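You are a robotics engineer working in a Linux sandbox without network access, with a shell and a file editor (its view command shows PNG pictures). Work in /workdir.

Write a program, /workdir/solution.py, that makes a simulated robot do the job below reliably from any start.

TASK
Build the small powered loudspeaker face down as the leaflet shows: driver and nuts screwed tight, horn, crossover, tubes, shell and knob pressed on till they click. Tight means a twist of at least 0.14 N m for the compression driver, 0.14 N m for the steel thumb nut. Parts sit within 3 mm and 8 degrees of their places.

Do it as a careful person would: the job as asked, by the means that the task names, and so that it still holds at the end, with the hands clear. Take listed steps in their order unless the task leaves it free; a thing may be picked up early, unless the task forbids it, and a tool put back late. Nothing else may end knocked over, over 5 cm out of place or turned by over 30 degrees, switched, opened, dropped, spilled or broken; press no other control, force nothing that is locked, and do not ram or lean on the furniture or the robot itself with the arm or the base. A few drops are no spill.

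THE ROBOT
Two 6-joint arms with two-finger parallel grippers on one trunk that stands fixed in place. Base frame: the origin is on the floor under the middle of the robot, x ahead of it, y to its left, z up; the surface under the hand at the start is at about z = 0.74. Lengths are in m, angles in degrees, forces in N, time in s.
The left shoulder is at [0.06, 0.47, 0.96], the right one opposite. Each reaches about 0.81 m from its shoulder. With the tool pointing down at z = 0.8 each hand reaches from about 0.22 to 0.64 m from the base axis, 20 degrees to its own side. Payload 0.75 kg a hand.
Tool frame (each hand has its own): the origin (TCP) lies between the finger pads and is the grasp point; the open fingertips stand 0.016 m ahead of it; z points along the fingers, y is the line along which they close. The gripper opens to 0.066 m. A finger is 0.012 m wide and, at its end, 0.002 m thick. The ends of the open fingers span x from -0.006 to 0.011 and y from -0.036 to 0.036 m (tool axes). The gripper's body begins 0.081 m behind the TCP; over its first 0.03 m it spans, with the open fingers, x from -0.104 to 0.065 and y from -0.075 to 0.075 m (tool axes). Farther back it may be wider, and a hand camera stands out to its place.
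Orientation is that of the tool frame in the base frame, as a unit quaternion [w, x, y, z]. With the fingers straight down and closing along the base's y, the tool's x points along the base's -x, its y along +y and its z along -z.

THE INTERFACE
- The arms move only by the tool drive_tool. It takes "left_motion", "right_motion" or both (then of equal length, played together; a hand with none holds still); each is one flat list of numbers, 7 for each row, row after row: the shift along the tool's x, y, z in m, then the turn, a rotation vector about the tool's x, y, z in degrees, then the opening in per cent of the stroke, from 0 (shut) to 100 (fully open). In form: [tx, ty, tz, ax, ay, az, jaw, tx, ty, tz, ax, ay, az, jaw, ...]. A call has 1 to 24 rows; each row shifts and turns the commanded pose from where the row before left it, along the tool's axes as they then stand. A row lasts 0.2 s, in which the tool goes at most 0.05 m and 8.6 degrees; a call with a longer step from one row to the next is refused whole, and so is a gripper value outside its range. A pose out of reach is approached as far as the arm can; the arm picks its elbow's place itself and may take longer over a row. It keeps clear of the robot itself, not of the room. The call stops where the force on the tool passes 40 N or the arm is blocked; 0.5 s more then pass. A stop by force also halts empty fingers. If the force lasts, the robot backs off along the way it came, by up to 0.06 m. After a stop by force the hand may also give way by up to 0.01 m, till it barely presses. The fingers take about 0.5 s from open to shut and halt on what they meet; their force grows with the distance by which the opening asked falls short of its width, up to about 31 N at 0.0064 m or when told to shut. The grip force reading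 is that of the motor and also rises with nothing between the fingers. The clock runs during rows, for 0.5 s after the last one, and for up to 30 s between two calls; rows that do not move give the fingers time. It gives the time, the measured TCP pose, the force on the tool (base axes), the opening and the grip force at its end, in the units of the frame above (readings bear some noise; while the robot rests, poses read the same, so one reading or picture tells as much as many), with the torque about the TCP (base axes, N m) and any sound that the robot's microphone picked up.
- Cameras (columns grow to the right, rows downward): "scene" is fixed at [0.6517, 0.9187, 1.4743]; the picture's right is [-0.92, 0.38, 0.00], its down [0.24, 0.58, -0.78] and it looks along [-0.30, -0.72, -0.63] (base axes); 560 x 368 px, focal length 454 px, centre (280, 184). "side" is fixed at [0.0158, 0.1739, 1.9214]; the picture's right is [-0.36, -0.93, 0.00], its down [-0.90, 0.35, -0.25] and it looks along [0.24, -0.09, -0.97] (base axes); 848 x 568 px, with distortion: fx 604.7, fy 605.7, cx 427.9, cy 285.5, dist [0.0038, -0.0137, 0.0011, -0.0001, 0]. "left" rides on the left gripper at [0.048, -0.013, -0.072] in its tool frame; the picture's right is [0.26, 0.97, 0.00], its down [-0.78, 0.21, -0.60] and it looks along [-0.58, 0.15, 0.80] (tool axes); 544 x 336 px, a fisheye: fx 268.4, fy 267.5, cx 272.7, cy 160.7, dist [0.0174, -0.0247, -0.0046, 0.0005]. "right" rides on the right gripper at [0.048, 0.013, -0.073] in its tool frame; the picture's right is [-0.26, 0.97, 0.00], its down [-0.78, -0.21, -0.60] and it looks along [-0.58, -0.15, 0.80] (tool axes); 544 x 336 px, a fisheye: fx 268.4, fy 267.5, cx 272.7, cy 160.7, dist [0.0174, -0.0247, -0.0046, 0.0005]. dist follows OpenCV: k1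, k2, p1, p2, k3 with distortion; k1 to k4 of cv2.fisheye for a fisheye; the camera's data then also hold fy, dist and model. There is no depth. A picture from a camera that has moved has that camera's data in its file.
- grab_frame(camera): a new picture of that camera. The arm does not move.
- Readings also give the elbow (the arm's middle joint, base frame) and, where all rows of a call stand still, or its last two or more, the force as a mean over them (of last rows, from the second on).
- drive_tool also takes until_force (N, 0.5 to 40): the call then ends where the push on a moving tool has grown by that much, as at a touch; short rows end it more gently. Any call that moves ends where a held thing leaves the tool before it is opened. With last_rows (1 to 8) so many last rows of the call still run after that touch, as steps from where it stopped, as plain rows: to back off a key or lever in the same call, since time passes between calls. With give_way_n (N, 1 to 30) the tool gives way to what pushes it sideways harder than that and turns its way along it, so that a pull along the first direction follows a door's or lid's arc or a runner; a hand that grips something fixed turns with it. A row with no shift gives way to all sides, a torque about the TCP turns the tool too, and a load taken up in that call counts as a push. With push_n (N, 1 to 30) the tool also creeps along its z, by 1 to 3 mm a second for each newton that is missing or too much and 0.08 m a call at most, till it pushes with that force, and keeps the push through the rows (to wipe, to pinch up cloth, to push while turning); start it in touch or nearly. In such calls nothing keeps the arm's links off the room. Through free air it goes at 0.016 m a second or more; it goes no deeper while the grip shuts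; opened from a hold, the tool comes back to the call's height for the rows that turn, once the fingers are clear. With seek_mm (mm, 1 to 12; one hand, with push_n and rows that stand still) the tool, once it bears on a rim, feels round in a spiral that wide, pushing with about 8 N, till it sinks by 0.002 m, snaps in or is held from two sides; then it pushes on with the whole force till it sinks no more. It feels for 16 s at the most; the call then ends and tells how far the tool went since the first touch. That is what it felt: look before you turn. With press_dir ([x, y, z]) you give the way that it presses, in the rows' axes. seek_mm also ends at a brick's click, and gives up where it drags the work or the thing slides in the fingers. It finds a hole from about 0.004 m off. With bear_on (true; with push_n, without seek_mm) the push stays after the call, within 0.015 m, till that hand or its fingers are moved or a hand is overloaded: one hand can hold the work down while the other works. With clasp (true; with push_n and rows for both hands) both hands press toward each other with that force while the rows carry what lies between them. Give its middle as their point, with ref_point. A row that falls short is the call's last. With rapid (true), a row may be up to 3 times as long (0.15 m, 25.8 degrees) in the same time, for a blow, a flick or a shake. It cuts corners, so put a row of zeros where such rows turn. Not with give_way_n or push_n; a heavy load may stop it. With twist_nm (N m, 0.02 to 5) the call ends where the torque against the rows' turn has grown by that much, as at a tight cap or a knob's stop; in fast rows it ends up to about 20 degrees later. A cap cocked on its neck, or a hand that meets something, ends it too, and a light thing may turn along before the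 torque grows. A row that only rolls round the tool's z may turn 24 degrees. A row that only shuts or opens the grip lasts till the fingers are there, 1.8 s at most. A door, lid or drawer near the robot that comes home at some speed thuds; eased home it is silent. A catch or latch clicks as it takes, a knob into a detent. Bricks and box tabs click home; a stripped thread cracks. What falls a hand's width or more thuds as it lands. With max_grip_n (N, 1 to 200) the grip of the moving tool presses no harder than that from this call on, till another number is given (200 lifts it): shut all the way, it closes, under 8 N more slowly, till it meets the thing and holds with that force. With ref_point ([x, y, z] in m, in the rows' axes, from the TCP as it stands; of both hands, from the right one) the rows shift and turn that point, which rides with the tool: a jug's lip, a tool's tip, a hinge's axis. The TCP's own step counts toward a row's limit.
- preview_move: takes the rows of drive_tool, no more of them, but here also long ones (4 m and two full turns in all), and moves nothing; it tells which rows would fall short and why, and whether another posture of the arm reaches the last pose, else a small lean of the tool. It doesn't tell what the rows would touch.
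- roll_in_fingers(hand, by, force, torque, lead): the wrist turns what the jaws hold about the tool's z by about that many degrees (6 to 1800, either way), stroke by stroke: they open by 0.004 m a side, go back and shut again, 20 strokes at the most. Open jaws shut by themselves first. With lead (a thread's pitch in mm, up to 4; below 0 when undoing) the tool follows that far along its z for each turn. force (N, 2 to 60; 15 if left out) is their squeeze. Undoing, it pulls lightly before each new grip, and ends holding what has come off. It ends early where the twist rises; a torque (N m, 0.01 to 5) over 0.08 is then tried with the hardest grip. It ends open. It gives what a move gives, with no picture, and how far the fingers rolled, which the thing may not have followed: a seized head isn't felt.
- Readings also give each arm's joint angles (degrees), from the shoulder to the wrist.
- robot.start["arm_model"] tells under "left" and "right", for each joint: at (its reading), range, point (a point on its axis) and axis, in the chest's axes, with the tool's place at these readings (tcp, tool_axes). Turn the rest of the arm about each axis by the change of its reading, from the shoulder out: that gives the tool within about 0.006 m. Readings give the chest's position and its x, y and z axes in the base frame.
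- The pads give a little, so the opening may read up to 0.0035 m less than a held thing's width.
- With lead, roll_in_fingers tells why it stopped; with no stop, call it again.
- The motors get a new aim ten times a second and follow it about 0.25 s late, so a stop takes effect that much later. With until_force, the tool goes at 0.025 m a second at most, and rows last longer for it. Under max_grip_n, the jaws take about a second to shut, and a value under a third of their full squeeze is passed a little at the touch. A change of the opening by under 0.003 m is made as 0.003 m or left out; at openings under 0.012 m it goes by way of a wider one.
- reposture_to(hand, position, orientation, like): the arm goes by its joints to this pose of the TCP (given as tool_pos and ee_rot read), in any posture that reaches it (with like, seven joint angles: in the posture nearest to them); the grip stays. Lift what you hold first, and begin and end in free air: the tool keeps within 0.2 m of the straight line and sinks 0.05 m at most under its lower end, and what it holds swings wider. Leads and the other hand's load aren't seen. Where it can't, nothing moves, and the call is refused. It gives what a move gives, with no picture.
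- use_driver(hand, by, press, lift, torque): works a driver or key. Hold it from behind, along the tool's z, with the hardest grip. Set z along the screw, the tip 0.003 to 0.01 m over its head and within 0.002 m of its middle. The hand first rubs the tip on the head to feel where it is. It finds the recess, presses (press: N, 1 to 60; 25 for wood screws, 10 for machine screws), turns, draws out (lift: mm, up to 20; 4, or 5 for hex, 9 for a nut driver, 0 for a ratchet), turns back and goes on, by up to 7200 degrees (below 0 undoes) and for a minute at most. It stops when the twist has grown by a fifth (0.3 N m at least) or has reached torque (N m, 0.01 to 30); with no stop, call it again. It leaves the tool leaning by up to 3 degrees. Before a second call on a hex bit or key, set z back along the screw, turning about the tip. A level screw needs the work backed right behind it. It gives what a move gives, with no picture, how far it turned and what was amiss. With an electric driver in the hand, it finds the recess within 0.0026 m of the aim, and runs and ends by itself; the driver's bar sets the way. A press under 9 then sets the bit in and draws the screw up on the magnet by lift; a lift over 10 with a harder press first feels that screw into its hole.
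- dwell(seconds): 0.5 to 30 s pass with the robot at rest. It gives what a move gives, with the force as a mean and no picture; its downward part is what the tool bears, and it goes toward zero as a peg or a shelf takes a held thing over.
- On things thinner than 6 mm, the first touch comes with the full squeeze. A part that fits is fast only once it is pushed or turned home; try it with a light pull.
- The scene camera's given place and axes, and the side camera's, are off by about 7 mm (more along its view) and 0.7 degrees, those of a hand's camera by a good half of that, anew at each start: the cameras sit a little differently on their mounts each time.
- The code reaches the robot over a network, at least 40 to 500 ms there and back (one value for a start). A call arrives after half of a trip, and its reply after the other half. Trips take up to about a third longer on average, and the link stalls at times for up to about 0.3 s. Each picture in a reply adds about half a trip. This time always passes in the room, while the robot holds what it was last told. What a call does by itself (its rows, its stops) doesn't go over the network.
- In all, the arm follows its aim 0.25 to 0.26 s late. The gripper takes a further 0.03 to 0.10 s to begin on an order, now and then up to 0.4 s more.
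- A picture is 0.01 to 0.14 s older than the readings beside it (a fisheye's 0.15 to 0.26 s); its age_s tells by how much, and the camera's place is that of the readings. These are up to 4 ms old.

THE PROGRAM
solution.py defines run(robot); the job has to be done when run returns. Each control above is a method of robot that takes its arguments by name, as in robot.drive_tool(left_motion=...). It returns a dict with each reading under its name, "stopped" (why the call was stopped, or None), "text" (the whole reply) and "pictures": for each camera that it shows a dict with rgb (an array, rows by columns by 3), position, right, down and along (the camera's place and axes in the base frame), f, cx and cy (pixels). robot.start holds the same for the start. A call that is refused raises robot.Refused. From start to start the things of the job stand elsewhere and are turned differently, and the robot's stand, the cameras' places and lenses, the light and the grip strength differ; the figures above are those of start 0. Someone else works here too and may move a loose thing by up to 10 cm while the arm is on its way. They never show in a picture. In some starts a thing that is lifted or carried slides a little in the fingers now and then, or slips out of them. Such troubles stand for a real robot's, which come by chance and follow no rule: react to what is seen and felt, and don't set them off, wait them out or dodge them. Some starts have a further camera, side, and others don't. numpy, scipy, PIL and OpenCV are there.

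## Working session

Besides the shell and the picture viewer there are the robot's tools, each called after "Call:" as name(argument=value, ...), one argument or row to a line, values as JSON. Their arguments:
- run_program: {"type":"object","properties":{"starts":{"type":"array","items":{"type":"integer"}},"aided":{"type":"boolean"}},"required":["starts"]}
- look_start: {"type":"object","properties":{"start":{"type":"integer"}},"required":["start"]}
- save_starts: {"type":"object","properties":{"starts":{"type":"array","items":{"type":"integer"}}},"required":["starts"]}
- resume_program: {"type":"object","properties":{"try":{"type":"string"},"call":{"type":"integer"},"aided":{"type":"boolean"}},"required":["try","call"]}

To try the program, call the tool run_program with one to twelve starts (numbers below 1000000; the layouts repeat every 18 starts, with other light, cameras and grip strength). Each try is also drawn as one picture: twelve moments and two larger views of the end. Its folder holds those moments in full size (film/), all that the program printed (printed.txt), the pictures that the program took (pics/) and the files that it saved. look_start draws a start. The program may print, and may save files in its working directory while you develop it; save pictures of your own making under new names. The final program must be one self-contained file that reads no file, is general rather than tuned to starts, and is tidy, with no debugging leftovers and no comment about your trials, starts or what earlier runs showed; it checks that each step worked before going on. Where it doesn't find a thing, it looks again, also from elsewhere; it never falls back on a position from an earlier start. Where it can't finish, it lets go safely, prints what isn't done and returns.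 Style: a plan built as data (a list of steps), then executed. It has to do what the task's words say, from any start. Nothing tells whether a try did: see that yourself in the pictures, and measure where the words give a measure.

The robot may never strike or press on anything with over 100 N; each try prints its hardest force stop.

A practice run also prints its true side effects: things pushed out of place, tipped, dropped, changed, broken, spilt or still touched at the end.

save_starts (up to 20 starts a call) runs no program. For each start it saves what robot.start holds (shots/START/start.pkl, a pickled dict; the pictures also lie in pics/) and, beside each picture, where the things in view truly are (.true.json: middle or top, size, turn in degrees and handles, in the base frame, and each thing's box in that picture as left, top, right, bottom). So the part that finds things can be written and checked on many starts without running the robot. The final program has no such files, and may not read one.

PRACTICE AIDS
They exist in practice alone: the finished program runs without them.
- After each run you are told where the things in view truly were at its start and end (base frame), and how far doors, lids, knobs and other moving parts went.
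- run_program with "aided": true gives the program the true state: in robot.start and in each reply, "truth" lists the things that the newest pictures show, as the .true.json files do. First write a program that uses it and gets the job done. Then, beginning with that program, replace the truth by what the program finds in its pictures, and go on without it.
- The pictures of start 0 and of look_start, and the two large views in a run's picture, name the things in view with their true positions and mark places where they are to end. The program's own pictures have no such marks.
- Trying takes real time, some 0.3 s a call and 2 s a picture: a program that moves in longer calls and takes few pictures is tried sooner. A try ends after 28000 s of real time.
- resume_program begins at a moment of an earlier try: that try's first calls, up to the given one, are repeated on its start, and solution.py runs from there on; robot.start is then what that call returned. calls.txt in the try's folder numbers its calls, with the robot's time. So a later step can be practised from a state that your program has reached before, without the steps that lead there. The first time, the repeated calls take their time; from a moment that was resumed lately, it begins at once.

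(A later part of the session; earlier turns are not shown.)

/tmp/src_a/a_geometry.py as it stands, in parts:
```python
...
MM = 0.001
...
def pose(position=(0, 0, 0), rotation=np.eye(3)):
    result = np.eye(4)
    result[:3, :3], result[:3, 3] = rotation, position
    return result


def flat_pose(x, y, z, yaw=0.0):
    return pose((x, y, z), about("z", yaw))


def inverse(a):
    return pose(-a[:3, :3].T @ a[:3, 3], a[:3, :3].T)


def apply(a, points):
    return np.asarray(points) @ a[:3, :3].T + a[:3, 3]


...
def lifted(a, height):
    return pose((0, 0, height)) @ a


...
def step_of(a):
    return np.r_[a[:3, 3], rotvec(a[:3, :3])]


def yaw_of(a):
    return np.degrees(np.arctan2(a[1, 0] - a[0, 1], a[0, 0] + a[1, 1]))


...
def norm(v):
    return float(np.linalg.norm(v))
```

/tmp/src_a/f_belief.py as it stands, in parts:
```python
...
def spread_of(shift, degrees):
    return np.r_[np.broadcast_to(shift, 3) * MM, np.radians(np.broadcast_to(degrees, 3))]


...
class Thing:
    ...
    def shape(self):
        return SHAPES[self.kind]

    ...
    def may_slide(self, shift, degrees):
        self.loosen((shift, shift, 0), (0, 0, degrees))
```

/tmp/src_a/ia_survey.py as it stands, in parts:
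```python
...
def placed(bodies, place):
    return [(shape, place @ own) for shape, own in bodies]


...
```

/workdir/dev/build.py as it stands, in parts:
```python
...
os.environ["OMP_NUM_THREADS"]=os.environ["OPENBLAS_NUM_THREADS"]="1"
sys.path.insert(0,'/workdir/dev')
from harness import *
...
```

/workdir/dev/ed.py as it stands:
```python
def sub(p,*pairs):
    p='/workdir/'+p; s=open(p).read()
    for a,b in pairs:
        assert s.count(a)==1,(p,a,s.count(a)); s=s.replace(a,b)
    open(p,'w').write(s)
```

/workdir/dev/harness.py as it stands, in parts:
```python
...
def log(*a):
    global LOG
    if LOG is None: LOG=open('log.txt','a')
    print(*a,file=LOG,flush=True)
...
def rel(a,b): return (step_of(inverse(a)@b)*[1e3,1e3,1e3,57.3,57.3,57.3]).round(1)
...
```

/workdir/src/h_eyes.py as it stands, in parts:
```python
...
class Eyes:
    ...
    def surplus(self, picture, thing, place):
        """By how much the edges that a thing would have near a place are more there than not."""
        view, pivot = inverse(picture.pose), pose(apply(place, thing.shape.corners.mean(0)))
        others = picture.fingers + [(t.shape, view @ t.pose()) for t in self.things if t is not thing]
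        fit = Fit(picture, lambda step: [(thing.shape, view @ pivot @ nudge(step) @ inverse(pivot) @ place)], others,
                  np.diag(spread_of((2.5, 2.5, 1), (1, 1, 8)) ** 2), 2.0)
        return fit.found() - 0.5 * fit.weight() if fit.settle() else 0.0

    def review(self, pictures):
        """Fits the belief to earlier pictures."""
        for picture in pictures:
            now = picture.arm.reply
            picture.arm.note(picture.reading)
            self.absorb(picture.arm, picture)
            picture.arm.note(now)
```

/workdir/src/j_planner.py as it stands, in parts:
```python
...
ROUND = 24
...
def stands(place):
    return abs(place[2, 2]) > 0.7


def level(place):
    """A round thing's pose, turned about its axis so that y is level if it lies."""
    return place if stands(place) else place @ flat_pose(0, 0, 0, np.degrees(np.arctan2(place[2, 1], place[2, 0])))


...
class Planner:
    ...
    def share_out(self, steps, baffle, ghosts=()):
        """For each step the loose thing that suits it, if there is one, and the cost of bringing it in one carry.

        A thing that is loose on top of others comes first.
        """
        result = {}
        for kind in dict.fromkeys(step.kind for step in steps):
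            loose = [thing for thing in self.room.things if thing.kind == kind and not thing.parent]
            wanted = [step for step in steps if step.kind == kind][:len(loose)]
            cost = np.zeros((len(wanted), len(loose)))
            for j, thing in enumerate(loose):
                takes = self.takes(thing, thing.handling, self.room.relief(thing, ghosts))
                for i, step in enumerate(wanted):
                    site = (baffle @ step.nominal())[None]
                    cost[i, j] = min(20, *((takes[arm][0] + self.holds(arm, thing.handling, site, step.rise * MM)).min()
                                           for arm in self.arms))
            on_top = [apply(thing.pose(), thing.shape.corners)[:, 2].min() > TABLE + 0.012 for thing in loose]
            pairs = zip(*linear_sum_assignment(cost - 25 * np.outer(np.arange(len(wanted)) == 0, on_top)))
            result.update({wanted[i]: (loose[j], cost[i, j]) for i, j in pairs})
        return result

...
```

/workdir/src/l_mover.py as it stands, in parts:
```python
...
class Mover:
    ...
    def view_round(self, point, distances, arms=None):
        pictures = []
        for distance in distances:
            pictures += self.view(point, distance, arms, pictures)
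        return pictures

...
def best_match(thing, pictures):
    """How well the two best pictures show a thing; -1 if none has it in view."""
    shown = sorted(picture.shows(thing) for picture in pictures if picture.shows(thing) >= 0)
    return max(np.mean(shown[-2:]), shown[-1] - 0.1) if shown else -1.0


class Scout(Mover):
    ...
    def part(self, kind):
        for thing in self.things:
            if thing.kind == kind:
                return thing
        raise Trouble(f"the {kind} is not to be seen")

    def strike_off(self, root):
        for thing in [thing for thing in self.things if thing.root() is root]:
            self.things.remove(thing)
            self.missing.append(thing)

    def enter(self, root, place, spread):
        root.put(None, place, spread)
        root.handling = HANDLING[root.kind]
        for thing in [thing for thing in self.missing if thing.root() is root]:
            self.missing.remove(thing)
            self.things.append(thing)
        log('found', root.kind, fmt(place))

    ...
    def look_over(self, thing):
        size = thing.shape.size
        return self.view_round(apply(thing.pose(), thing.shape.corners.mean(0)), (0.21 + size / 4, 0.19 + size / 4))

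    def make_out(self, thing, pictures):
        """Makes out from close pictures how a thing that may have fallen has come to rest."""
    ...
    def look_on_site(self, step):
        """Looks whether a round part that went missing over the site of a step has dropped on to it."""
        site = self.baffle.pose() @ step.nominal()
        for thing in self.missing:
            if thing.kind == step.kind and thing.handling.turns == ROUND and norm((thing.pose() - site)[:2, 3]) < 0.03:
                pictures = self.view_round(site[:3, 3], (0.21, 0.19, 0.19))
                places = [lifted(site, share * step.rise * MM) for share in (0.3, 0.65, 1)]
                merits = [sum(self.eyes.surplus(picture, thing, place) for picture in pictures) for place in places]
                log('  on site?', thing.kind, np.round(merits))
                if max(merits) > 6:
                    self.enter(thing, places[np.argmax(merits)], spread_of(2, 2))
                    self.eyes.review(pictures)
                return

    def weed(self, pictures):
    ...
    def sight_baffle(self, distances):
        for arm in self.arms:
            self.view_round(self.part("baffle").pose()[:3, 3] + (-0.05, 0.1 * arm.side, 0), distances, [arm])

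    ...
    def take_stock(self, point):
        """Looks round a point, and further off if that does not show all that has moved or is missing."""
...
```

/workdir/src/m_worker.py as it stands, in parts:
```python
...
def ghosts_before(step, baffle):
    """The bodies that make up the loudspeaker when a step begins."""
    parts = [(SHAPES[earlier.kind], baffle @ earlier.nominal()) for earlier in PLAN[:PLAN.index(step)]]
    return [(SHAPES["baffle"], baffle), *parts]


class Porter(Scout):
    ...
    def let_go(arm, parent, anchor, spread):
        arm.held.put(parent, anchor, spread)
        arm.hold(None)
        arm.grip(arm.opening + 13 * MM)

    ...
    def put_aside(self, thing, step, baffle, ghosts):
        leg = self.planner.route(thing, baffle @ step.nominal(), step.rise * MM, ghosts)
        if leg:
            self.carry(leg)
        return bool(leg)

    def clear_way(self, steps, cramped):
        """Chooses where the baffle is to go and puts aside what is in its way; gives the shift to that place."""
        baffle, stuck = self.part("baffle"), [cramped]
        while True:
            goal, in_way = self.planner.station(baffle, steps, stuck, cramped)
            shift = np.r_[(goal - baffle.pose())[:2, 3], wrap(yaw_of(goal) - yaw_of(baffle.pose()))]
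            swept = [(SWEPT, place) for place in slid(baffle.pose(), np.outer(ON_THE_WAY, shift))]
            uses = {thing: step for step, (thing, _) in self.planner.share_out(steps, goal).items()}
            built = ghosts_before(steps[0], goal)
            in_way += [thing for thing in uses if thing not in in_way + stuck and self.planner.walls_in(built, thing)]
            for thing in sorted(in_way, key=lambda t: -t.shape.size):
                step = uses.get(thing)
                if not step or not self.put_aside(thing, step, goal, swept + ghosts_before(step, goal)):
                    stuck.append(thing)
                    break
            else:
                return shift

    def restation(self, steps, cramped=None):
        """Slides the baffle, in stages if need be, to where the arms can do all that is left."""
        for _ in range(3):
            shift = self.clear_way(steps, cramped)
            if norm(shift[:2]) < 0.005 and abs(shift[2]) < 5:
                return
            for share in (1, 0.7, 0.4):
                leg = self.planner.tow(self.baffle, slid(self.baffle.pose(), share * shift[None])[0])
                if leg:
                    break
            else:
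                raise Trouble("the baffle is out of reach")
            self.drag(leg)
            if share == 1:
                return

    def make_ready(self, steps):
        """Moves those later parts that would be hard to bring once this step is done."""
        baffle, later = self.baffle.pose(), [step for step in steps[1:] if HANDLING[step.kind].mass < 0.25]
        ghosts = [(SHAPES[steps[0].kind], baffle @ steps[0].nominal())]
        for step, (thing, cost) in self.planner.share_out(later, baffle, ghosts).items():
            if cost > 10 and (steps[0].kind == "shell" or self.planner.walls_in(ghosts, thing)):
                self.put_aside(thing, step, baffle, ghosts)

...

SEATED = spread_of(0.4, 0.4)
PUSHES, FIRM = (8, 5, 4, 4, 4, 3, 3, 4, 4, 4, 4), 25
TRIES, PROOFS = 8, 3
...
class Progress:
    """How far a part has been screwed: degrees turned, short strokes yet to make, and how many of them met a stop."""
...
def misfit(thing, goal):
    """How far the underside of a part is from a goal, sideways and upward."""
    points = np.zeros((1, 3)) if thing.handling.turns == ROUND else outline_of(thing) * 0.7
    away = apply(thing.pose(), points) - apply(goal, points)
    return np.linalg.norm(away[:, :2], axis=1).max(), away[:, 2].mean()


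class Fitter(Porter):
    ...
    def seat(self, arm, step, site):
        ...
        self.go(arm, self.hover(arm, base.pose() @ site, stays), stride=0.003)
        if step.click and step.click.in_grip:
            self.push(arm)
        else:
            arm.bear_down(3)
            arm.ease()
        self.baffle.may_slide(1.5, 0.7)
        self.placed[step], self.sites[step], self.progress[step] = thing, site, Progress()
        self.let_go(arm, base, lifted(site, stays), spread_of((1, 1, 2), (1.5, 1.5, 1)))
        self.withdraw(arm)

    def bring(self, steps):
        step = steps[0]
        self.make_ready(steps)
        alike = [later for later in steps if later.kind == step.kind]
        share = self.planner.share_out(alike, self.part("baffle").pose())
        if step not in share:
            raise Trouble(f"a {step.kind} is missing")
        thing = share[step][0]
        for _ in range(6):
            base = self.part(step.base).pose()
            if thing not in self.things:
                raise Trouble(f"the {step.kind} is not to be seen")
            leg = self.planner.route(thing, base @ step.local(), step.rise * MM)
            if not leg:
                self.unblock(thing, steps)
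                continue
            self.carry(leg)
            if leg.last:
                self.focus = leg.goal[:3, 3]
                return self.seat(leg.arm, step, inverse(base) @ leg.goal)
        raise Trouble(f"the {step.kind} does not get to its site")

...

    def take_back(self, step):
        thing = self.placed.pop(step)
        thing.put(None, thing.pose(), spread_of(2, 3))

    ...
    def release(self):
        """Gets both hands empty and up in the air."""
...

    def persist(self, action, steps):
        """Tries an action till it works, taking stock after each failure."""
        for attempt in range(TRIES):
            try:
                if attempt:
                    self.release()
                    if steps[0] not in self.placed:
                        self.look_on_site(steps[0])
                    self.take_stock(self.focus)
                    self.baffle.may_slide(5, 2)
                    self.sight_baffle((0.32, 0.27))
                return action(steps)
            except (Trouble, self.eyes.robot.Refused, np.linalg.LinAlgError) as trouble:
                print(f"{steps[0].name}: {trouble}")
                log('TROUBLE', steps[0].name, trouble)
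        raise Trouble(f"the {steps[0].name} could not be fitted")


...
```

```bash
cd /workdir; cat runs/0{21,22,24,25,26,30,31,32}_*/printed.txt | grep -v "^finished" | sed 's/^[^:]*: //' | cut -c1-70 | sort | uniq -c | sort -rn | head -40
cat > /tmp/e1.py <<'EOF'
import sys; sys.path.insert(0,'/workdir/dev')
from ed import sub
sub('src/l_mover.py',
('''        for thing in self.missing:
            if thing.kind == step.kind and thing.handling.turns == ROUND and norm((thing.pose() - site)[:2, 3]) < 0.03:
                pictures = self.view_round(site[:3, 3], (0.21, 0.19, 0.19))
                places = [lifted(site, share * step.rise * MM) for share in (0.3, 0.65, 1)]
                merits = [sum(self.eyes.surplus(picture, thing, place) for picture in pictures) for place in places]
                log('  on site?', thing.kind, np.round(merits))
                if max(merits) > 6:
                    self.enter(thing, places[np.argmax(merits)], spread_of(2, 2))
                    self.eyes.review(pictures)
                return
''','''        for thing in [t for t in self.missing if t.kind == step.kind and norm((t.pose() - site)[:2, 3]) < 0.03][:1]:
            if thing.handling.turns == ROUND:
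                pictures = self.view_round(site[:3, 3], (0.21, 0.19, 0.19))
                places = [lifted(site, share * step.rise * MM) for share in (0.3, 0.65, 1)]
                merits = [sum(self.eyes.surplus(picture, thing, place) for picture in pictures) for place in places]
                log('  on site?', thing.kind, np.round(merits))
                if max(merits) > 6:
                    self.enter(thing, places[np.argmax(merits)], spread_of(2, 2))
                    self.eyes.review(pictures)
            else:
                place = flat_pose(*thing.pose()[:2, 3], site[2, 3] + 0.4 * step.rise * MM, yaw_of(thing.pose()))
                self.enter(thing, place, spread_of((3, 3, 0.4 * step.rise), (2, 2, 3)))
                pictures = self.look_over(thing)
                self.make_out(thing, pictures)
                log('  on site?', thing.kind, round(best_match(thing, pictures), 2))
                if best_match(thing, pictures) < GOOD_MATCH:
                    self.strike_off(thing)
'''))
sub('src/j_planner.py',
('''def level(place):''','''def lies_high(thing):
    """Whether a thing is loose on top of others."""
    return not thing.parent and apply(thing.pose(), thing.shape.corners)[:, 2].min() > TABLE + 0.012


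def level(place):'''),
('''            on_top = [apply(thing.pose(), thing.shape.corners)[:, 2].min() > TABLE + 0.012 for thing in loose]
            pairs = zip(*linear_sum_assignment(cost - 25 * np.outer(np.arange(len(wanted)) == 0, on_top)))
''','''            cost_and_order = cost - 25 * np.outer(np.arange(len(wanted)) == 0, [lies_high(t) for t in loose])
            pairs = zip(*linear_sum_assignment(cost_and_order))
'''))
sub('src/m_worker.py',
('''    def clear_way(self, steps, cramped):
''','''    def clear_top(self, steps):
        """Takes off the loudspeaker what has fallen on to it and is not due yet."""
        if any(lies_high(thing) and thing.kind != steps[0].kind for thing in self.things):
            baffle = self.part("baffle").pose()
            for step, (thing, _) in self.planner.share_out(steps, baffle).items():
                if lies_high(thing) and thing.kind != steps[0].kind:
                    self.put_aside(thing, step, baffle, ghosts_before(step, baffle))

    def clear_way(self, steps, cramped):
'''),
('''        for _ in range(3):
            shift = self.clear_way(steps, cramped)
''','''        self.clear_top(steps)
        for _ in range(3):
            shift = self.clear_way(steps, cramped)
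'''),
('''        step = steps[0]
        self.make_ready(steps)
''','''        step = steps[0]
        self.clear_top(steps)
        self.make_ready(steps)
'''),
('''    def take_back(self, step):
''','''    def adopt(self, step, thing):
        """Counts a part as placed if it has dropped into its site by itself."""
        base = self.part(step.base)
        local = inverse(base.pose()) @ thing.pose()
        site = min(step.local() @ thing.handling.symmetries, key=lambda site: norm(step_of(inverse(site) @ local)[3:]))
        sideways, height = misfit(thing, base.pose() @ site)
        log('  adopt?', thing.kind, rel(site, local))
        if sideways < 4 * MM and height < step.rise * MM and stands(local):
            self.placed[step], self.sites[step], self.progress[step] = thing, site, Progress()
            thing.put(base, local, JUST_PLACED)

    def take_back(self, step):
'''),
('''        self.let_go(arm, base, lifted(site, stays), spread_of((1, 1, 2), (1.5, 1.5, 1)))
''','''        self.let_go(arm, base, lifted(site, stays), JUST_PLACED)
'''),
('''SEATED = spread_of(0.4, 0.4)
''','''JUST_PLACED, SEATED = spread_of((1, 1, 2), (1.5, 1.5, 1)), spread_of(0.4, 0.4)
'''),
('''    def persist(self, action, steps):
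        """Tries an action till it works, taking stock after each failure."""
        for attempt in range(TRIES):
            try:
                if attempt:
                    self.release()
                    if steps[0] not in self.placed:
                        self.look_on_site(steps[0])
                    self.take_stock(self.focus)
                    self.baffle.may_slide(5, 2)
                    self.sight_baffle((0.32, 0.27))
                return action(steps)
''','''    def recover(self, step):
        """Clears the hands after a step went wrong, and finds out how things stand."""
        self.release()
        lost = [thing for thing in self.missing if thing.kind == step.kind and step not in self.placed]
        if lost:
            self.look_on_site(step)
        self.take_stock(self.focus)
        self.baffle.may_slide(5, 2)
        self.sight_baffle((0.32, 0.27))
        for thing in lost:
            if thing in self.things and not thing.parent:
                self.adopt(step, thing)

    def persist(self, action, steps):
        """Tries an action till it works."""
        for attempt in range(TRIES):
            try:
                if attempt:
                    self.recover(steps[0])
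                return action(steps)
'''))
EOF
python3 /tmp/e1.py; grep -n "def yaw_of" -A4 src/a_geometry.py; grep -n "def flat_pose" -A4 src/a_geometry.py; cat dev/build.py
```

```text
     71 the tube does not click
     22 The loudspeaker is built.
     17 the nut slipped out of the fingers
     17 a nut is missing
     15 there is no way to bring the nut
      9 the nut is not where it was
      8 there is no way to bring the crossover
      8 there is no place for the baffle within reach
      7 there is no way to bring the knob
      7 the woofer is not where it was
      7 the tube slipped out of the fingers
      7 crash
      6 the horn slipped out of the fingers
      6 the fingers did not close on the nut
      5 the hand has no room to turn the nut
      4 the shell slipped out of the fingers
      4 the knob is not where it was
      3 the woofer slipped out of the fingers
      3 the tube is not where it was
      3 the knob does not click
      3 the fingers did not close on the tube
      3 the fingers did not close on the baffle
      3 the arm was stopped: stopped in row 3 (right hand): the arm was blocke
      2 there is no way to bring the tube
      2 the open fingers caught on something
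      2 the driver slipped out of the fingers
      2 the baffle is not where it was
      2 the amplifier slipped out of the fingers
      1 woofer, first woofer nut, second woofer nut, crossover, horn, compress
      1 the woofer could not be fitted
      1 the shell is not on its site
      1 the second plate nut could not be fitted
      1 the horn is not where it was
      1 the hand has no room to turn the driver
      1 the driver does not go in
      1 the crossover is not where it was
      1 the crossover is not on its site
      1 the crossover does not click
      1 the arm was stopped: stopped in row 5 (left hand): the force on the to
      1 the amplifier is not where it was
68:def yaw_of(a):
69-    return np.degrees(np.arctan2(a[1, 0] - a[0, 1], a[0, 0] + a[1, 1]))
70-
71-
72-def wrap(degrees, period=360.0):
35:def flat_pose(x, y, z, yaw=0.0):
36-    return pose((x, y, z), about("z", yaw))
37-
38-
39-def inverse(a):
"""build.py [dev]: write solution.py (self-contained), or the dev wrapper"""
import glob,re,sys,ast,collections
if 'dev' in sys.argv:
    open('/workdir/solution.py','w').write('''import os,sys
os.environ["OMP_NUM_THREADS"]=os.environ["OPENBLAS_NUM_THREADS"]="1"
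sys.path.insert(0,'/workdir/dev')
from harness import *
def run(robot): dev_run(robot)
'''); sys.exit()
parts=[open('/workdir/dev/header.txt').read().rstrip('\n')+'\n']
body='\n\n\n'.join(''.join(l for l in open(f) if not re.match(r'\s*log\(',l)).strip('\n') for f in sorted(glob.glob('/workdir/src/*.py')))
text=parts[0]+'\n'+body+'\n'
open('/workdir/solution.py','w').write(text)
tree=ast.parse(text)
for i,l in enumerate(text.split('\n'),1):
    if len(l)>120: print('long',i,len(l),l.strip()[:50])
words=collections.Counter(re.findall(r'\w+',text))
for n in ast.walk(tree):
    if isinstance(n,(ast.FunctionDef,ast.ClassDef)) and words[n.name]<2 and n.name not in('run','__init__','__len__'): print('unused',n.name)
    if isinstance(n,ast.Name) and isinstance(n.ctx,ast.Store) and words[n.id]<2: print('unused',n.id)
    if isinstance(n,ast.Attribute) and isinstance(n.ctx,ast.Store) and words[n.attr]<2: print('unused attr',n.attr)
    if isinstance(n,ast.FunctionDef):
        loads={m.id for m in ast.walk(n) if isinstance(m,ast.Name) and isinstance(m.ctx,ast.Load)}
        for m in ast.walk(n):
            if isinstance(m,ast.Name) and isinstance(m.ctx,ast.Store) and m.id not in loads and m.id!='_': print('unused local',n.name,m.id)
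        for a in n.args.args:
            if a.arg not in loads and a.arg!='self': print('unused arg',n.name,a.arg)
print(len(text.split('\n')),'lines')
```

```bash
cd /workdir; python3 dev/build.py && python3 -c "import solution" && cp solution.py old/solution_034_untested.py && cp -r src old/src_034
python3 dev/build.py dev; sed -i 's/^def run/DROP[0]=0.015; SITE_DROP[0]=0.4; LIMIT[0]=2200\ndef run/' solution.py; cat solution.py
```

```text
2720 lines
import os,sys
os.environ["OMP_NUM_THREADS"]=os.environ["OPENBLAS_NUM_THREADS"]="1"
sys.path.insert(0,'/workdir/dev')
from harness import *
DROP[0]=0.015; SITE_DROP[0]=0.4; LIMIT[0]=2200
def run(robot): dev_run(robot)
```

Call:
run_program(
  starts=[164,165,166,167,168,169,170,171],
  aided=true,
)

```text
start 164: the program ran to its end; ended at 1304 s after 591 calls; force stops 0; side effects: none; picture: runs/034_start164/film.png
truly, at the start (base frame, m): speaker baffle middle [0.5, 0.069, 0.759], turned -91.0 degrees; woofer middle [0.55, -0.16, 0.768], turned -87.0 degrees; amplifier plate middle [0.635, -0.361, 0.756], turned -168.0 degrees; tweeter horn middle [0.387, -0.139, 0.762], turned -86.0 degrees; compression driver middle [0.371, -0.296, 0.754], turned -139.0 degrees; crossover board middle [0.401, -0.422, 0.75], turned -99.0 degrees; red port tube middle [0.247, 0.205, 0.753], turned 17.0 degrees; red port tube middle [0.306, 0.065, 0.753], turned -73.0 degrees; rear shell middle [0.517, 0.45, 0.795], turned -180.0 degrees; steel thumb nut middle [0.296, -0.006, 0.751], turned -39.0 degrees; steel thumb nut middle [0.33, 0.241, 0.751], turned -101.0 degrees; steel thumb nut middle [0.454, 0.302, 0.751], turned -29.0 degrees; steel thumb nut middle [0.329, 0.342, 0.751], turned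 172.0 degrees; yellow volume knob middle [0.369, 0.071, 0.748], turned -51.0 degrees
truly, at the end (base frame, m): 
truly, parts that move: bench power supply amps knob turns from 0 (shut) to 270 (open) degrees: 0 at the start, 0 to 0 on the way, 0 at the end; bench power supply volts knob turns from 0 (shut) to 270 (open) degrees: 0 at the start, 0 to 0 on the way, 0 at the end; power button slides from 0 (shut) to 2 (open) mm: -0 at the start, -0 to -0 on the way, -0 at the end
woofer: the woofer slipped out of the fingers (injected)
crossover: the crossover slipped out of the fingers (injected)
crossover: the crossover is not on its site
crossover: the crossover does not get to its site
crossover: the crossover does not get to its site
crossover: the crossover does not get to its site
crossover: the crossover does not get to its site
crossover: the crossover does not get to its site
crossover: the crossover does not get to its site
crash

start 165: the program ran to its end; ended at 2225 s after 1156 calls; force stops 0; side effects: none; picture: runs/034_start165/film.png
truly, at the start (base frame, m): speaker baffle middle [0.505, 0.046, 0.759], turned -84.0 degrees; woofer middle [0.578, -0.21, 0.768], turned -85.0 degrees; amplifier plate middle [0.587, -0.415, 0.756], turned 105.0 degrees; tweeter horn middle [0.447, -0.199, 0.762], turned -80.0 degrees; compression driver middle [0.344, -0.31, 0.754], turned 80.0 degrees; crossover board middle [0.407, -0.502, 0.75], turned -120.0 degrees; red port tube middle [0.354, 0.046, 0.753], turned -27.0 degrees; red port tube middle [0.282, -0.04, 0.753], turned -101.0 degrees; rear shell middle [0.428, 0.361, 0.795], turned -2.0 degrees; steel thumb nut middle [0.275, 0.083, 0.751], turned 138.0 degrees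; steel thumb nut middle [0.296, 0.195, 0.751], turned 164.0 degrees; steel thumb nut middle [0.309, -0.107, 0.751], turned 106.0 degrees; steel thumb nut middle [0.331, -0.162, 0.751], turned 162.0 degrees; yellow volume knob middle [0.348, -0.22, 0.748], turned -84.0 degrees; leaflet middle [0.765, 0.131, 0.873], turned -88.0 degrees
truly, at the end (base frame, m): speaker baffle middle [0.416, 0.022, 0.759], turned -74.0 degrees; woofer middle [0.397, 0.087, 0.788], turned -74.0 degrees; amplifier plate middle [0.416, 0.023, 0.859], turned -74.0 degrees; tweeter horn middle [0.44, -0.063, 0.783], turned -74.0 degrees; compression driver middle [0.44, -0.063, 0.81], turned 82.0 degrees; crossover board middle [0.422, -0.002, 0.775], turned 106.0 degrees; red port tube middle [0.381, -0.092, 0.788], turned 62.0 degrees; red port tube middle [0.505, -0.057, 0.788], turned -166.0 degrees; rear shell middle [0.42, 0.007, 0.815], turned -74.0 degrees; steel thumb nut middle [0.336, 0.122, 0.775], turned -35.0 degrees; steel thumb nut middle [0.395, 0.096, 0.868], turned 27.0 degrees; steel thumb nut middle [0.459, 0.053, 0.775], turned 121.0 degrees; steel thumb nut middle [0.437, -0.053, 0.868], turned 170.0 degrees; yellow volume knob middle [0.451, -0.005, 0.868], turned -114.0 degrees
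truly, parts that move: bench power supply amps knob turns from 0 (shut) to 270 (open) degrees: 0 at the start, 0 to 0 on the way, 0 at the end; bench power supply volts knob turns from 0 (shut) to 270 (open) degrees: 0 at the start, 0 to 0 on the way, 0 at the end; power button slides from 0 (shut) to 2 (open) mm: -0 at the start, -0 to -0 on the way, -0 at the end
woofer: the baffle is not where it was
woofer: the woofer slipped out of the fingers (injected)
second woofer nut: the nut slipped out of the fingers (injected)
horn: the horn slipped out of the fingers (injected)
second port tube: the tube does not click
second port tube: the tube slipped out of the fingers (injected)
rear shell: the shell slipped out of the fingers (injected)
finished

start 166: the program ran to its end; ended at 1721 s after 895 calls; force stops 0; side effects: none; picture: runs/034_start166/film.png
truly, at the start (base frame, m): speaker baffle middle [0.49, 0.13, 0.759], turned -90.0 degrees; woofer middle [0.545, -0.112, 0.768], turned -79.0 degrees; amplifier plate middle [0.536, -0.322, 0.756], turned 165.0 degrees; tweeter horn middle [0.412, -0.101, 0.762], turned 14.0 degrees; compression driver middle [0.289, -0.094, 0.754], turned -97.0 degrees; crossover board middle [0.379, -0.273, 0.75], turned 20.0 degrees; red port tube middle [0.298, -0.251, 0.753], turned 78.0 degrees; red port tube middle [0.333, -0.404, 0.753], turned 46.0 degrees; rear shell middle [0.474, 0.511, 0.795], turned 77.0 degrees; steel thumb nut middle [0.337, 0.278, 0.751], turned -114.0 degrees; steel thumb nut middle [0.304, 0.091, 0.751], turned 121.0 degrees; steel thumb nut middle [0.345, -0.066, 0.751], turned 89.0 degrees; steel thumb nut middle [0.285, -0.162, 0.751], turned -6.0 degrees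; yellow volume knob middle [0.356, 0.15, 0.748], turned -1.0 degrees
truly, at the end (base frame, m): speaker baffle middle [0.391, 0.025, 0.759], turned -70.0 degrees; woofer middle [0.369, 0.088, 0.788], turned 20.0 degrees; amplifier plate middle [0.482, -0.178, 0.761], turned -156.0 degrees; tweeter horn middle [0.421, -0.058, 0.783], turned 110.0 degrees; compression driver middle [0.421, -0.058, 0.81], turned -108.0 degrees; crossover board middle [0.4, 0.002, 0.775], turned 110.0 degrees; red port tube middle [0.365, -0.091, 0.788], turned -56.0 degrees; red port tube middle [0.486, -0.047, 0.788], turned -178.0 degrees; rear shell middle [0.396, 0.011, 0.815], turned -70.0 degrees; steel thumb nut middle [0.337, 0.278, 0.751], turned -114.0 degrees; steel thumb nut middle [0.432, 0.059, 0.775], turned 123.0 degrees; steel thumb nut middle [0.414, -0.207, 0.751], turned 88.0 degrees; steel thumb nut middle [0.304, 0.118, 0.775], turned 83.0 degrees; yellow volume knob middle [0.462, 0.314, 0.748], turned -60.0 degrees; leaflet middle [0.779, 0.117, 0.873], turned -96.0 degrees
truly, parts that move: bench power supply amps knob turns from 0 (shut) to 270 (open) degrees: 0 at the start, 0 to 0 on the way, 0 at the end; bench power supply volts knob turns from 0 (shut) to 270 (open) degrees: 0 at the start, 0 to 0 on the way, 0 at the end; power button slides from 0 (shut) to 2 (open) mm: -0 at the start, -0 to -0 on the way, -0 at the end
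crossover: the crossover slipped out of the fingers (injected)
rear shell: the shell slipped out of the fingers (injected)
amplifier plate: the amplifier slipped out of the fingers
amplifier plate: the nut is not where it was
amplifier plate: the fingers did not close on the nut
amplifier plate: the fingers did not close on the nut
amplifier plate: the fingers did not close on the nut
amplifier plate: the fingers did not close on the nut
amplifier plate: the fingers did not close on the nut
amplifier plate: the nut is not where it was
crash

start 167: the program ran to its end; ended at 2741 s after 1519 calls; force stops 0; side effects: none; picture: runs/034_start167/film.png
truly, at the start (base frame, m): speaker baffle middle [0.608, 0.085, 0.759], turned -95.0 degrees; woofer middle [0.639, -0.161, 0.768], turned -85.0 degrees; amplifier plate middle [0.7, -0.376, 0.756], turned 146.0 degrees; tweeter horn middle [0.506, -0.206, 0.762], turned -80.0 degrees; compression driver middle [0.505, -0.304, 0.754], turned -114.0 degrees; crossover board middle [0.521, -0.412, 0.75], turned -97.0 degrees; red port tube middle [0.433, -0.041, 0.753], turned 121.0 degrees; red port tube middle [0.507, -0.478, 0.753], turned 64.0 degrees; rear shell middle [0.575, 0.462, 0.795], turned -94.0 degrees; steel thumb nut middle [0.404, 0.111, 0.751], turned -34.0 degrees; steel thumb nut middle [0.471, 0.101, 0.751], turned 177.0 degrees; steel thumb nut middle [0.454, 0.198, 0.751], turned 131.0 degrees; steel thumb nut middle [0.391, 0.159, 0.751], turned -140.0 degrees; yellow volume knob middle [0.481, -0.127, 0.748], turned 63.0 degrees
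truly, at the end (base frame, m): speaker baffle middle [0.482, -0.163, 0.759], turned -64.0 degrees; woofer middle [0.452, -0.103, 0.788], turned 26.0 degrees; amplifier plate middle [0.482, -0.164, 0.859], turned -64.0 degrees; tweeter horn middle [0.521, -0.242, 0.783], turned -64.0 degrees; compression driver middle [0.521, -0.242, 0.81], turned -88.0 degrees; crossover board middle [0.493, -0.184, 0.775], turned -64.0 degrees; red port tube middle [0.469, -0.281, 0.788], turned 74.0 degrees; red port tube middle [0.584, -0.224, 0.788], turned -107.0 degrees; rear shell middle [0.489, -0.176, 0.815], turned -64.0 degrees; steel thumb nut middle [0.516, -0.232, 0.868], turned -20.0 degrees; steel thumb nut middle [0.519, -0.125, 0.775], turned -148.0 degrees; steel thumb nut middle [0.385, -0.079, 0.775], turned 101.0 degrees; steel thumb nut middle [0.448, -0.094, 0.868], turned 174.0 degrees; yellow volume knob middle [0.521, -0.185, 0.868], turned -124.0 degrees
truly, parts that move: bench power supply amps knob turns from 0 (shut) to 270 (open) degrees: 0 at the start, 0 to 0 on the way, 0 at the end; bench power supply volts knob turns from 0 (shut) to 270 (open) degrees: 0 at the start, 0 to 0 on the way, 0 at the end; power button slides from 0 (shut) to 2 (open) mm: -0 at the start, -0 to -0 on the way, -0 at the end
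woofer: the woofer slipped out of the fingers (injected)
first woofer nut: the nut slipped out of the fingers (injected)
horn: the horn slipped out of the fingers (injected)
first port tube: the tube slipped out of the fingers (injected)
first port tube: the tube does not click
first port tube: the tube does not click
rear shell: the arm was stopped: stopped in row 7 (left hand): the arm was blocked; the commanded pose is now the measured one
rear shell: the arm was stopped: stopped in row 3 (left hand): the arm was blocked; the commanded pose is now the measured one
rear shell: the shell slipped out of the fingers (injected)
first plate nut: the hand has no room to turn the nut
volume knob: the knob slipped out of the fingers (injected)
finished

start 168: the program ran to its end; ended at 2311 s after 1210 calls; force stops 0; side effects: none; picture: runs/034_start168/film.png
truly, at the start (base frame, m): speaker baffle middle [0.49, 0.13, 0.759], turned -90.0 degrees; woofer middle [0.544, -0.11, 0.768], turned -100.0 degrees; amplifier plate middle [0.632, -0.335, 0.756], turned 102.0 degrees; tweeter horn middle [0.409, -0.131, 0.762], turned -90.0 degrees; compression driver middle [0.308, -0.141, 0.754], turned 44.0 degrees; crossover board middle [0.411, -0.229, 0.75], turned -99.0 degrees; red port tube middle [0.342, -0.037, 0.753], turned 87.0 degrees; red port tube middle [0.418, -0.323, 0.753], turned 85.0 degrees; rear shell middle [0.492, 0.517, 0.795], turned 65.0 degrees; steel thumb nut middle [0.288, 0.213, 0.751], turned -173.0 degrees; steel thumb nut middle [0.307, 0.164, 0.751], turned -101.0 degrees; steel thumb nut middle [0.267, 0.167, 0.751], turned -97.0 degrees; steel thumb nut middle [0.295, 0.119, 0.751], turned -179.0 degrees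; yellow volume knob middle [0.314, 0.063, 0.748], turned -28.0 degrees
truly, at the end (base frame, m): speaker baffle middle [0.367, -0.037, 0.759], turned -112.0 degrees; woofer middle [0.392, 0.026, 0.788], turned 68.0 degrees; amplifier plate middle [0.367, -0.036, 0.859], turned -111.0 degrees; tweeter horn middle [0.334, -0.118, 0.783], turned -112.0 degrees; compression driver middle [0.334, -0.118, 0.81], turned 83.0 degrees; red port tube middle [0.388, -0.153, 0.788], turned -111.0 degrees; rear shell middle [0.361, -0.051, 0.815], turned -112.0 degrees; steel thumb nut middle [0.338, -0.108, 0.868], turned -128.0 degrees; steel thumb nut middle [0.42, -0.039, 0.775], turned 125.0 degrees; steel thumb nut middle [0.365, 0.092, 0.775], turned 167.0 degrees; steel thumb nut middle [0.395, 0.035, 0.868], turned 72.0 degrees; yellow volume knob middle [0.378, -0.079, 0.868], turned 41.0 degrees
truly, parts that move: bench power supply amps knob turns from 0 (shut) to 270 (open) degrees: 0 at the start, 0 to 0 on the way, 0 at the end; bench power supply volts knob turns from 0 (shut) to 270 (open) degrees: 0 at the start, 0 to 0 on the way, 0 at the end; power button slides from 0 (shut) to 2 (open) mm: -0 at the start, -0 to -0 on the way, -0 at the end
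woofer: the horn is not where it was
second woofer nut: the nut slipped out of the fingers (injected)
first port tube: the tube slipped out of the fingers (injected)
first port tube: the tube does not click
first port tube: the tube does not click
rear shell: the shell slipped out of the fingers (injected)
amplifier plate: the amplifier slipped out of the fingers (injected)
volume knob: the knob slipped out of the fingers (injected)
finished

start 169: the program ran to its end; ended at 2970 s after 1432 calls; force stops 0; side effects: none; picture: runs/034_start169/film.png
truly, at the start (base frame, m): speaker baffle middle [0.552, 0.135, 0.759], turned -96.0 degrees; woofer middle [0.605, -0.106, 0.768], turned -92.0 degrees; amplifier plate middle [0.602, -0.35, 0.756], turned 130.0 degrees; tweeter horn middle [0.46, -0.092, 0.762], turned 101.0 degrees; compression driver middle [0.323, 0.082, 0.754], turned -116.0 degrees; crossover board middle [0.412, -0.23, 0.75], turned -171.0 degrees; red port tube middle [0.358, -0.085, 0.753], turned 163.0 degrees; red port tube middle [0.401, -0.003, 0.753], turned -19.0 degrees; rear shell middle [0.441, 0.48, 0.795], turned -79.0 degrees; steel thumb nut middle [0.396, 0.081, 0.751], turned -64.0 degrees; steel thumb nut middle [0.409, 0.162, 0.751], turned -58.0 degrees; steel thumb nut middle [0.408, 0.204, 0.751], turned 6.0 degrees; steel thumb nut middle [0.343, 0.259, 0.751], turned -28.0 degrees; yellow volume knob middle [0.334, -0.147, 0.748], turned 97.0 degrees
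truly, at the end (base frame, m): speaker baffle middle [0.387, 0.046, 0.759], turned -85.0 degrees; woofer middle [0.381, 0.114, 0.788], turned 5.0 degrees; amplifier plate middle [0.386, 0.047, 0.859], turned -85.0 degrees; tweeter horn middle [0.394, -0.041, 0.783], turned 95.0 degrees; compression driver middle [0.394, -0.041, 0.81], turned -42.0 degrees; crossover board middle [0.389, 0.023, 0.775], turned 95.0 degrees; red port tube middle [0.459, -0.048, 0.788], turned -139.0 degrees; red port tube middle [0.331, -0.059, 0.788], turned 66.0 degrees; rear shell middle [0.388, 0.032, 0.815], turned -85.0 degrees; steel thumb nut middle [0.327, 0.16, 0.775], turned -92.0 degrees; steel thumb nut middle [0.393, -0.03, 0.868], turned 61.0 degrees; steel thumb nut middle [0.435, 0.069, 0.775], turned -31.0 degrees; steel thumb nut middle [0.38, 0.123, 0.868], turned -39.0 degrees; yellow volume knob middle [0.415, 0.013, 0.868], turned 81.0 degrees
truly, parts that move: bench power supply amps knob turns from 0 (shut) to 270 (open) degrees: 0 at the start, 0 to 0 on the way, 0 at the end; bench power supply volts knob turns from 0 (shut) to 270 (open) degrees: 0 at the start, 0 to 0 on the way, 0 at the end; power button slides from 0 (shut) to 2 (open) mm: -0 at the start, -0 to -0 on the way, -0 at the end
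woofer: the woofer slipped out of the fingers (injected)
woofer: the woofer is not on its site
crossover: the crossover slipped out of the fingers (injected)
horn: the horn slipped out of the fingers
first port tube: the tube is not where it was
first port tube: the tube slipped out of the fingers (injected)
second port tube: the tube does not click
amplifier plate: the amplifier slipped out of the fingers (injected)
second plate nut: the nut slipped out of the fingers (injected)
volume knob: the knob slipped out of the fingers (injected)
volume knob: the knob does not click
finished

start 170: the program ran to its end; ended at 2440 s after 1178 calls; force stops 0; side effects: none; picture: runs/034_start170/film.png
truly, at the start (base frame, m): speaker baffle middle [0.421, 0.038, 0.759], turned -85.0 degrees; woofer middle [0.523, -0.196, 0.768], turned -83.0 degrees; amplifier plate middle [0.579, -0.429, 0.756], turned -178.0 degrees; tweeter horn middle [0.371, -0.174, 0.762], turned 83.0 degrees; compression driver middle [0.278, -0.223, 0.754], turned -90.0 degrees; crossover board middle [0.337, -0.469, 0.75], turned -53.0 degrees; red port tube middle [0.376, -0.27, 0.753], turned -17.0 degrees; red port tube middle [0.253, -0.337, 0.753], turned -144.0 degrees; rear shell middle [0.472, 0.475, 0.795], turned 72.0 degrees; steel thumb nut middle [0.412, 0.246, 0.751], turned 126.0 degrees; steel thumb nut middle [0.275, 0.128, 0.751], turned -107.0 degrees; steel thumb nut middle [0.275, -0.117, 0.751], turned -29.0 degrees; steel thumb nut middle [0.258, -0.024, 0.751], turned 64.0 degrees; yellow volume knob middle [0.244, 0.076, 0.748], turned 172.0 degrees; leaflet middle [0.714, -0.047, 0.873], turned -91.0 degrees
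truly, at the end (base frame, m): speaker baffle middle [0.377, 0.042, 0.759], turned -78.0 degrees; woofer middle [0.362, 0.108, 0.788], turned 12.0 degrees; amplifier plate middle [0.377, 0.043, 0.859], turned -78.0 degrees; tweeter horn middle [0.395, -0.044, 0.783], turned 102.0 degrees; compression driver middle [0.395, -0.044, 0.81], turned -123.0 degrees; crossover board middle [0.382, 0.018, 0.775], turned 102.0 degrees; red port tube middle [0.46, -0.043, 0.788], turned 75.0 degrees; red port tube middle [0.335, -0.069, 0.788], turned 72.0 degrees; rear shell middle [0.38, 0.027, 0.815], turned -78.0 degrees; steel thumb nut middle [0.422, 0.07, 0.775], turned 65.0 degrees; steel thumb nut middle [0.361, 0.117, 0.868], turned -73.0 degrees; steel thumb nut middle [0.393, -0.034, 0.868], turned -109.0 degrees; steel thumb nut middle [0.303, 0.147, 0.775], turned 40.0 degrees; yellow volume knob middle [0.41, 0.013, 0.868], turned 138.0 degrees
truly, parts that move: bench power supply amps knob turns from 0 (shut) to 270 (open) degrees: 0 at the start, 0 to 0 on the way, 0 at the end; bench power supply volts knob turns from 0 (shut) to 270 (open) degrees: 0 at the start, 0 to 0 on the way, 0 at the end; power button slides from 0 (shut) to 2 (open) mm: -0 at the start, -0 to -0 on the way, -0 at the end
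compression driver: the driver slipped out of the fingers (injected)
first port tube: the tube does not click
first port tube: the tube slipped out of the fingers (injected)
second port tube: the tube does not click
rear shell: the shell slipped out of the fingers (injected)
volume knob: the knob slipped out of the fingers (injected)
finished

start 171: the program ran to its end; ended at 3576 s after 1861 calls; force stops 0; side effects: none; picture: runs/034_start171/film.png
truly, at the start (base frame, m): speaker baffle middle [0.509, 0.124, 0.759], turned -94.0 degrees; woofer middle [0.6, -0.11, 0.768], turned -87.0 degrees; amplifier plate middle [0.648, -0.294, 0.756], turned -142.0 degrees; tweeter horn middle [0.408, -0.087, 0.762], turned -98.0 degrees; compression driver middle [0.34, 0.082, 0.754], turned -120.0 degrees; crossover board middle [0.451, -0.347, 0.75], turned -68.0 degrees; red port tube middle [0.45, -0.243, 0.753], turned -145.0 degrees; red port tube middle [0.359, -0.186, 0.753], turned 28.0 degrees; rear shell middle [0.566, 0.518, 0.795], turned -8.0 degrees; steel thumb nut middle [0.313, -0.096, 0.751], turned 54.0 degrees; steel thumb nut middle [0.378, 0.368, 0.751], turned -150.0 degrees; steel thumb nut middle [0.668, 0.138, 0.751], turned 50.0 degrees; steel thumb nut middle [0.352, 0.159, 0.751], turned 45.0 degrees; yellow volume knob middle [0.355, 0.215, 0.748], turned -123.0 degrees
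truly, at the end (base frame, m): speaker baffle middle [0.466, 0.121, 0.759], turned -119.0 degrees; woofer middle [0.5, 0.18, 0.788], turned -119.0 degrees; amplifier plate middle [0.466, 0.12, 0.859], turned -119.0 degrees; tweeter horn middle [0.423, 0.044, 0.783], turned -120.0 degrees; compression driver middle [0.423, 0.044, 0.81], turned -161.0 degrees; crossover board middle [0.454, 0.1, 0.775], turned -119.0 degrees; red port tube middle [0.361, 0.065, 0.788], turned 108.0 degrees; red port tube middle [0.473, 0.002, 0.788], turned 52.0 degrees; rear shell middle [0.459, 0.108, 0.815], turned -119.0 degrees; steel thumb nut middle [0.428, 0.054, 0.868], turned 91.0 degrees; steel thumb nut middle [0.48, 0.248, 0.775], turned 84.0 degrees; steel thumb nut middle [0.504, 0.188, 0.868], turned 28.0 degrees; steel thumb nut middle [0.519, 0.112, 0.775], turned -30.0 degrees; yellow volume knob middle [0.473, 0.09, 0.868], turned 1.0 degrees; leaflet middle [0.84, 0.058, 0.873], turned -87.0 degrees
truly, parts that move: bench power supply amps knob turns from 0 (shut) to 270 (open) degrees: 0 at the start, 0 to 0 on the way, 0 at the end; bench power supply volts knob turns from 0 (shut) to 270 (open) degrees: 0 at the start, 0 to 0 on the way, 0 at the end; power button slides from 0 (shut) to 2 (open) mm: -0 at the start, -0 to -0 on the way, -0 at the end
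woofer: the woofer is not where it was
second woofer nut: the nut slipped out of the fingers
second woofer nut: the nut slipped out of the fingers (injected)
second woofer nut: the hand has no room to turn the nut
horn: the horn slipped out of the fingers (injected)
first port tube: the tube does not click
second port tube: the tube slipped out of the fingers
second port tube: the tube slipped out of the fingers (injected)
second port tube: the tube does not click
amplifier plate: the amplifier slipped out of the fingers (injected)
volume knob: the knob slipped out of the fingers (injected)
volume knob: the knob is not to be seen
volume knob: a knob is missing
volume knob: a knob is missing
volume knob: a knob is missing
volume knob: a knob is missing
volume knob: a knob is missing
volume knob: a knob is missing
crash
```

```bash
cd /workdir; cp old/solution_032.py solution.py; for s in 164 166 171 167; do echo == $s; grep -nE "TROUBLE|INJECTED|found |struck|on site|adopt|inspect|FINISHED|CRASH" runs/034_start$s/log.txt | cut -c1-150 | tail -n 26; done
```

```text
== 164
89:found nut (294.9,-2.9,740.0) yaw -0.0 tilt 0.0
91:found knob (367.9,75.8,740.0) yaw -0.0 tilt 0.0
255:INJECTED DROP on site woofer 0.0
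258:TROUBLE woofer the woofer slipped out of the fingers (injected)
262:found woofer (354.9,103.1,767.2) yaw 20.0 tilt 0.0
268:  on site? woofer 0.82
285:  adopt? woofer [ 0.   0.8 -0.5 -0.1 -0.  -0.1]
287:  inspect 0.84 [ 0.   0.8 -0.5 -0.1 -0.  -0.1]
321:  inspect 0.73 [ 0.   0.   5.  -0.2  0.1  0. ]
442:  inspect 0.79 [-0.  -0.   5.7 -0.1  0.   0. ]
555:INJECTED DROP on site crossover 0.005
558:TROUBLE crossover the crossover slipped out of the fingers (injected)
562:found crossover (376.1,28.4,768.6) yaw -69.9 tilt 0.0
570:  on site? crossover 0.54
587:  adopt? crossover [ -2.7  -0.5   6.1  -0.6 -17.   -0.9]
589:  inspect 0.38 [ -2.7  -0.5   6.1  -0.6 -17.   -0.9]
593:  inspect 0.55 [ -1.9  -0.2   6.3  -1.3 -17.6  -0.6]
596:  inspect 0.55 [ -2.6  -0.4   5.5  -1.2 -19.3  -0.8]
599:TROUBLE crossover the crossover is not on its site
661:TROUBLE crossover the crossover does not get to its site
696:TROUBLE crossover the crossover does not get to its site
736:TROUBLE crossover the crossover does not get to its site
776:TROUBLE crossover the crossover does not get to its site
810:TROUBLE crossover the crossover does not get to its site
850:TROUBLE crossover the crossover does not get to its site
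851:CRASH Traceback (most recent call last):
== 166
568:TROUBLE crossover the crossover slipped out of the fingers (injected)
572:found crossover (400.5,4.0,768.5) yaw -69.2 tilt 0.0
578:  on site? crossover 0.79
597:  adopt? crossover [ 0.3  0.1  1.6 -0.1 -0.2 -0.5]
599:  inspect 0.66 [ 0.3  0.1  1.6 -0.1 -0.2 -0.5]
695:  inspect 0.71 [-0.3  0.1  3.1 -0.  -0.5 -0. ]
883:INJECTED DROP on site shell 0.005
886:TROUBLE rear shell the shell slipped out of the fingers (injected)
890:found shell (394.5,18.9,763.1) yaw -70.3 tilt 0.0
896:  on site? shell 0.77
916:  adopt? shell [-0.1 -0.   0.7 -0.3 -0.1 -0.1]
918:  inspect 0.79 [-0.1 -0.   0.7 -0.3 -0.1 -0.1]
955:INJECTED DROP amplifier (451.8,-117.0,898.3) yaw -113.3 tilt 0.7
958:TROUBLE amplifier plate the amplifier slipped out of the fingers
969:struck off nut 0.03
976:found amplifier (480.9,-179.5,740.0) yaw -156.0 tilt 0.0
979:found nut (350.2,-113.5,855.0) yaw 0.0 tilt 0.0
1003:  adopt? amplifier [ 222.4   19.9 -102.5    0.1    0.3  -85.7]
1012:TROUBLE amplifier plate the nut is not where it was
1044:TROUBLE amplifier plate the fingers did not close on the nut
1080:TROUBLE amplifier plate the fingers did not close on the nut
1113:TROUBLE amplifier plate the fingers did not close on the nut
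1145:TROUBLE amplifier plate the fingers did not close on the nut
1180:TROUBLE amplifier plate the fingers did not close on the nut
1212:TROUBLE amplifier plate the nut is not where it was
1213:CRASH Traceback (most recent call last):
== 171
1443:struck off amplifier 0.19
1448:found amplifier (645.5,-326.2,740.0) yaw -81.5 tilt 0.0
1471:INJECTED DROP on site amplifier 0.0
1474:TROUBLE amplifier plate the amplifier slipped out of the fingers (injected)
1478:found amplifier (389.2,-61.8,848.7) yaw -88.0 tilt 0.0
1483:  on site? amplifier 0.78
1497:  adopt? amplifier [ 0.3 -0.5  1.5 -0.5 -0.  -0.2]
1499:  inspect 0.69 [ 0.3 -0.5  1.5 -0.5 -0.  -0.2]
1539:  inspect 0.66 [-0.  -0.   5.8  0.2  0.1  0. ]
1670:  inspect 0.78 [-0.5 -0.2  5.6 -0.1 -0.3  0. ]
1793:INJECTED DROP on site knob 0.02
1796:TROUBLE volume knob the knob slipped out of the fingers (injected)
1807:  on site? knob [-40. -42. -42.]
1816:found knob (406.7,-78.8,855.0) yaw 0.0 tilt 0.0
1835:  adopt? knob [ 5.6 -3.6  7.1  0.4 89.9 -0.3]
1860:struck off baffle 0.25
1861:struck off knob 0.0
1864:found baffle (469.8,121.6,740.0) yaw -119.0 tilt 0.0
1921:TROUBLE volume knob the knob is not to be seen
1990:TROUBLE volume knob a knob is missing
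2059:TROUBLE volume knob a knob is missing
2128:TROUBLE volume knob a knob is missing
2197:TROUBLE volume knob a knob is missing
2266:TROUBLE volume knob a knob is missing
2335:TROUBLE volume knob a knob is missing
2336:CRASH Traceback (most recent call last):
== 167
1104:TROUBLE first port tube the tube does not click
1358:TROUBLE rear shell the arm was stopped: stopped in row 7 (left hand): the arm was blocked; the commanded pose is now the measured one
1366:TROUBLE rear shell the arm was stopped: stopped in row 3 (left hand): the arm was blocked; the commanded pose is now the measured one
1394:struck off shell 0.24
1397:found shell (591.8,388.2,740.0) yaw -93.1 tilt 0.0
1437:INJECTED DROP on site shell 0.02
1440:TROUBLE rear shell the shell slipped out of the fingers (injected)
1444:found shell (536.1,-42.3,763.2) yaw -63.8 tilt 0.0
1451:  on site? shell 0.81
1469:  adopt? shell [-0.4 -0.4  0.9 -0.2 -0.   0. ]
1471:  inspect 0.71 [-0.4 -0.4  0.9 -0.2 -0.   0. ]
1521:struck off amplifier 0.22
1526:found amplifier (691.4,-460.4,740.0) yaw 87.4 tilt 0.0
1597:  inspect 0.87 [-0.4  0.2  0.9  0.5  0.2 -0.1]
1640:  inspect 0.65 [-0.  -0.1  6.2  0.5  0.   0. ]
1675:TROUBLE first plate nut the hand has no room to turn the nut
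1693:  inspect -1.0 [ 0.4 -0.1  5.3  0.7  0.1  0. ]
1696:  inspect 0.73 [-0.3  0.4  5.9  0.4 -0.1  0. ]
1832:  inspect 0.86 [ 0.1 -0.2  5.8  0.2  0.2  0. ]
1963:INJECTED DROP on site knob 0.005
1966:TROUBLE volume knob the knob slipped out of the fingers (injected)
1976:  on site? knob [61. 50. 29.]
1977:found knob (521.9,-185.3,860.8) yaw -63.7 tilt 0.2
1998:  adopt? knob [-0.8 -1.4  1.5  0.5 -0.6  0.4]
2000:  inspect 0.83 [-0.8 -1.4  1.5  0.5 -0.6  0.4]
2017:FINISHED 2715.5 2740.6
```

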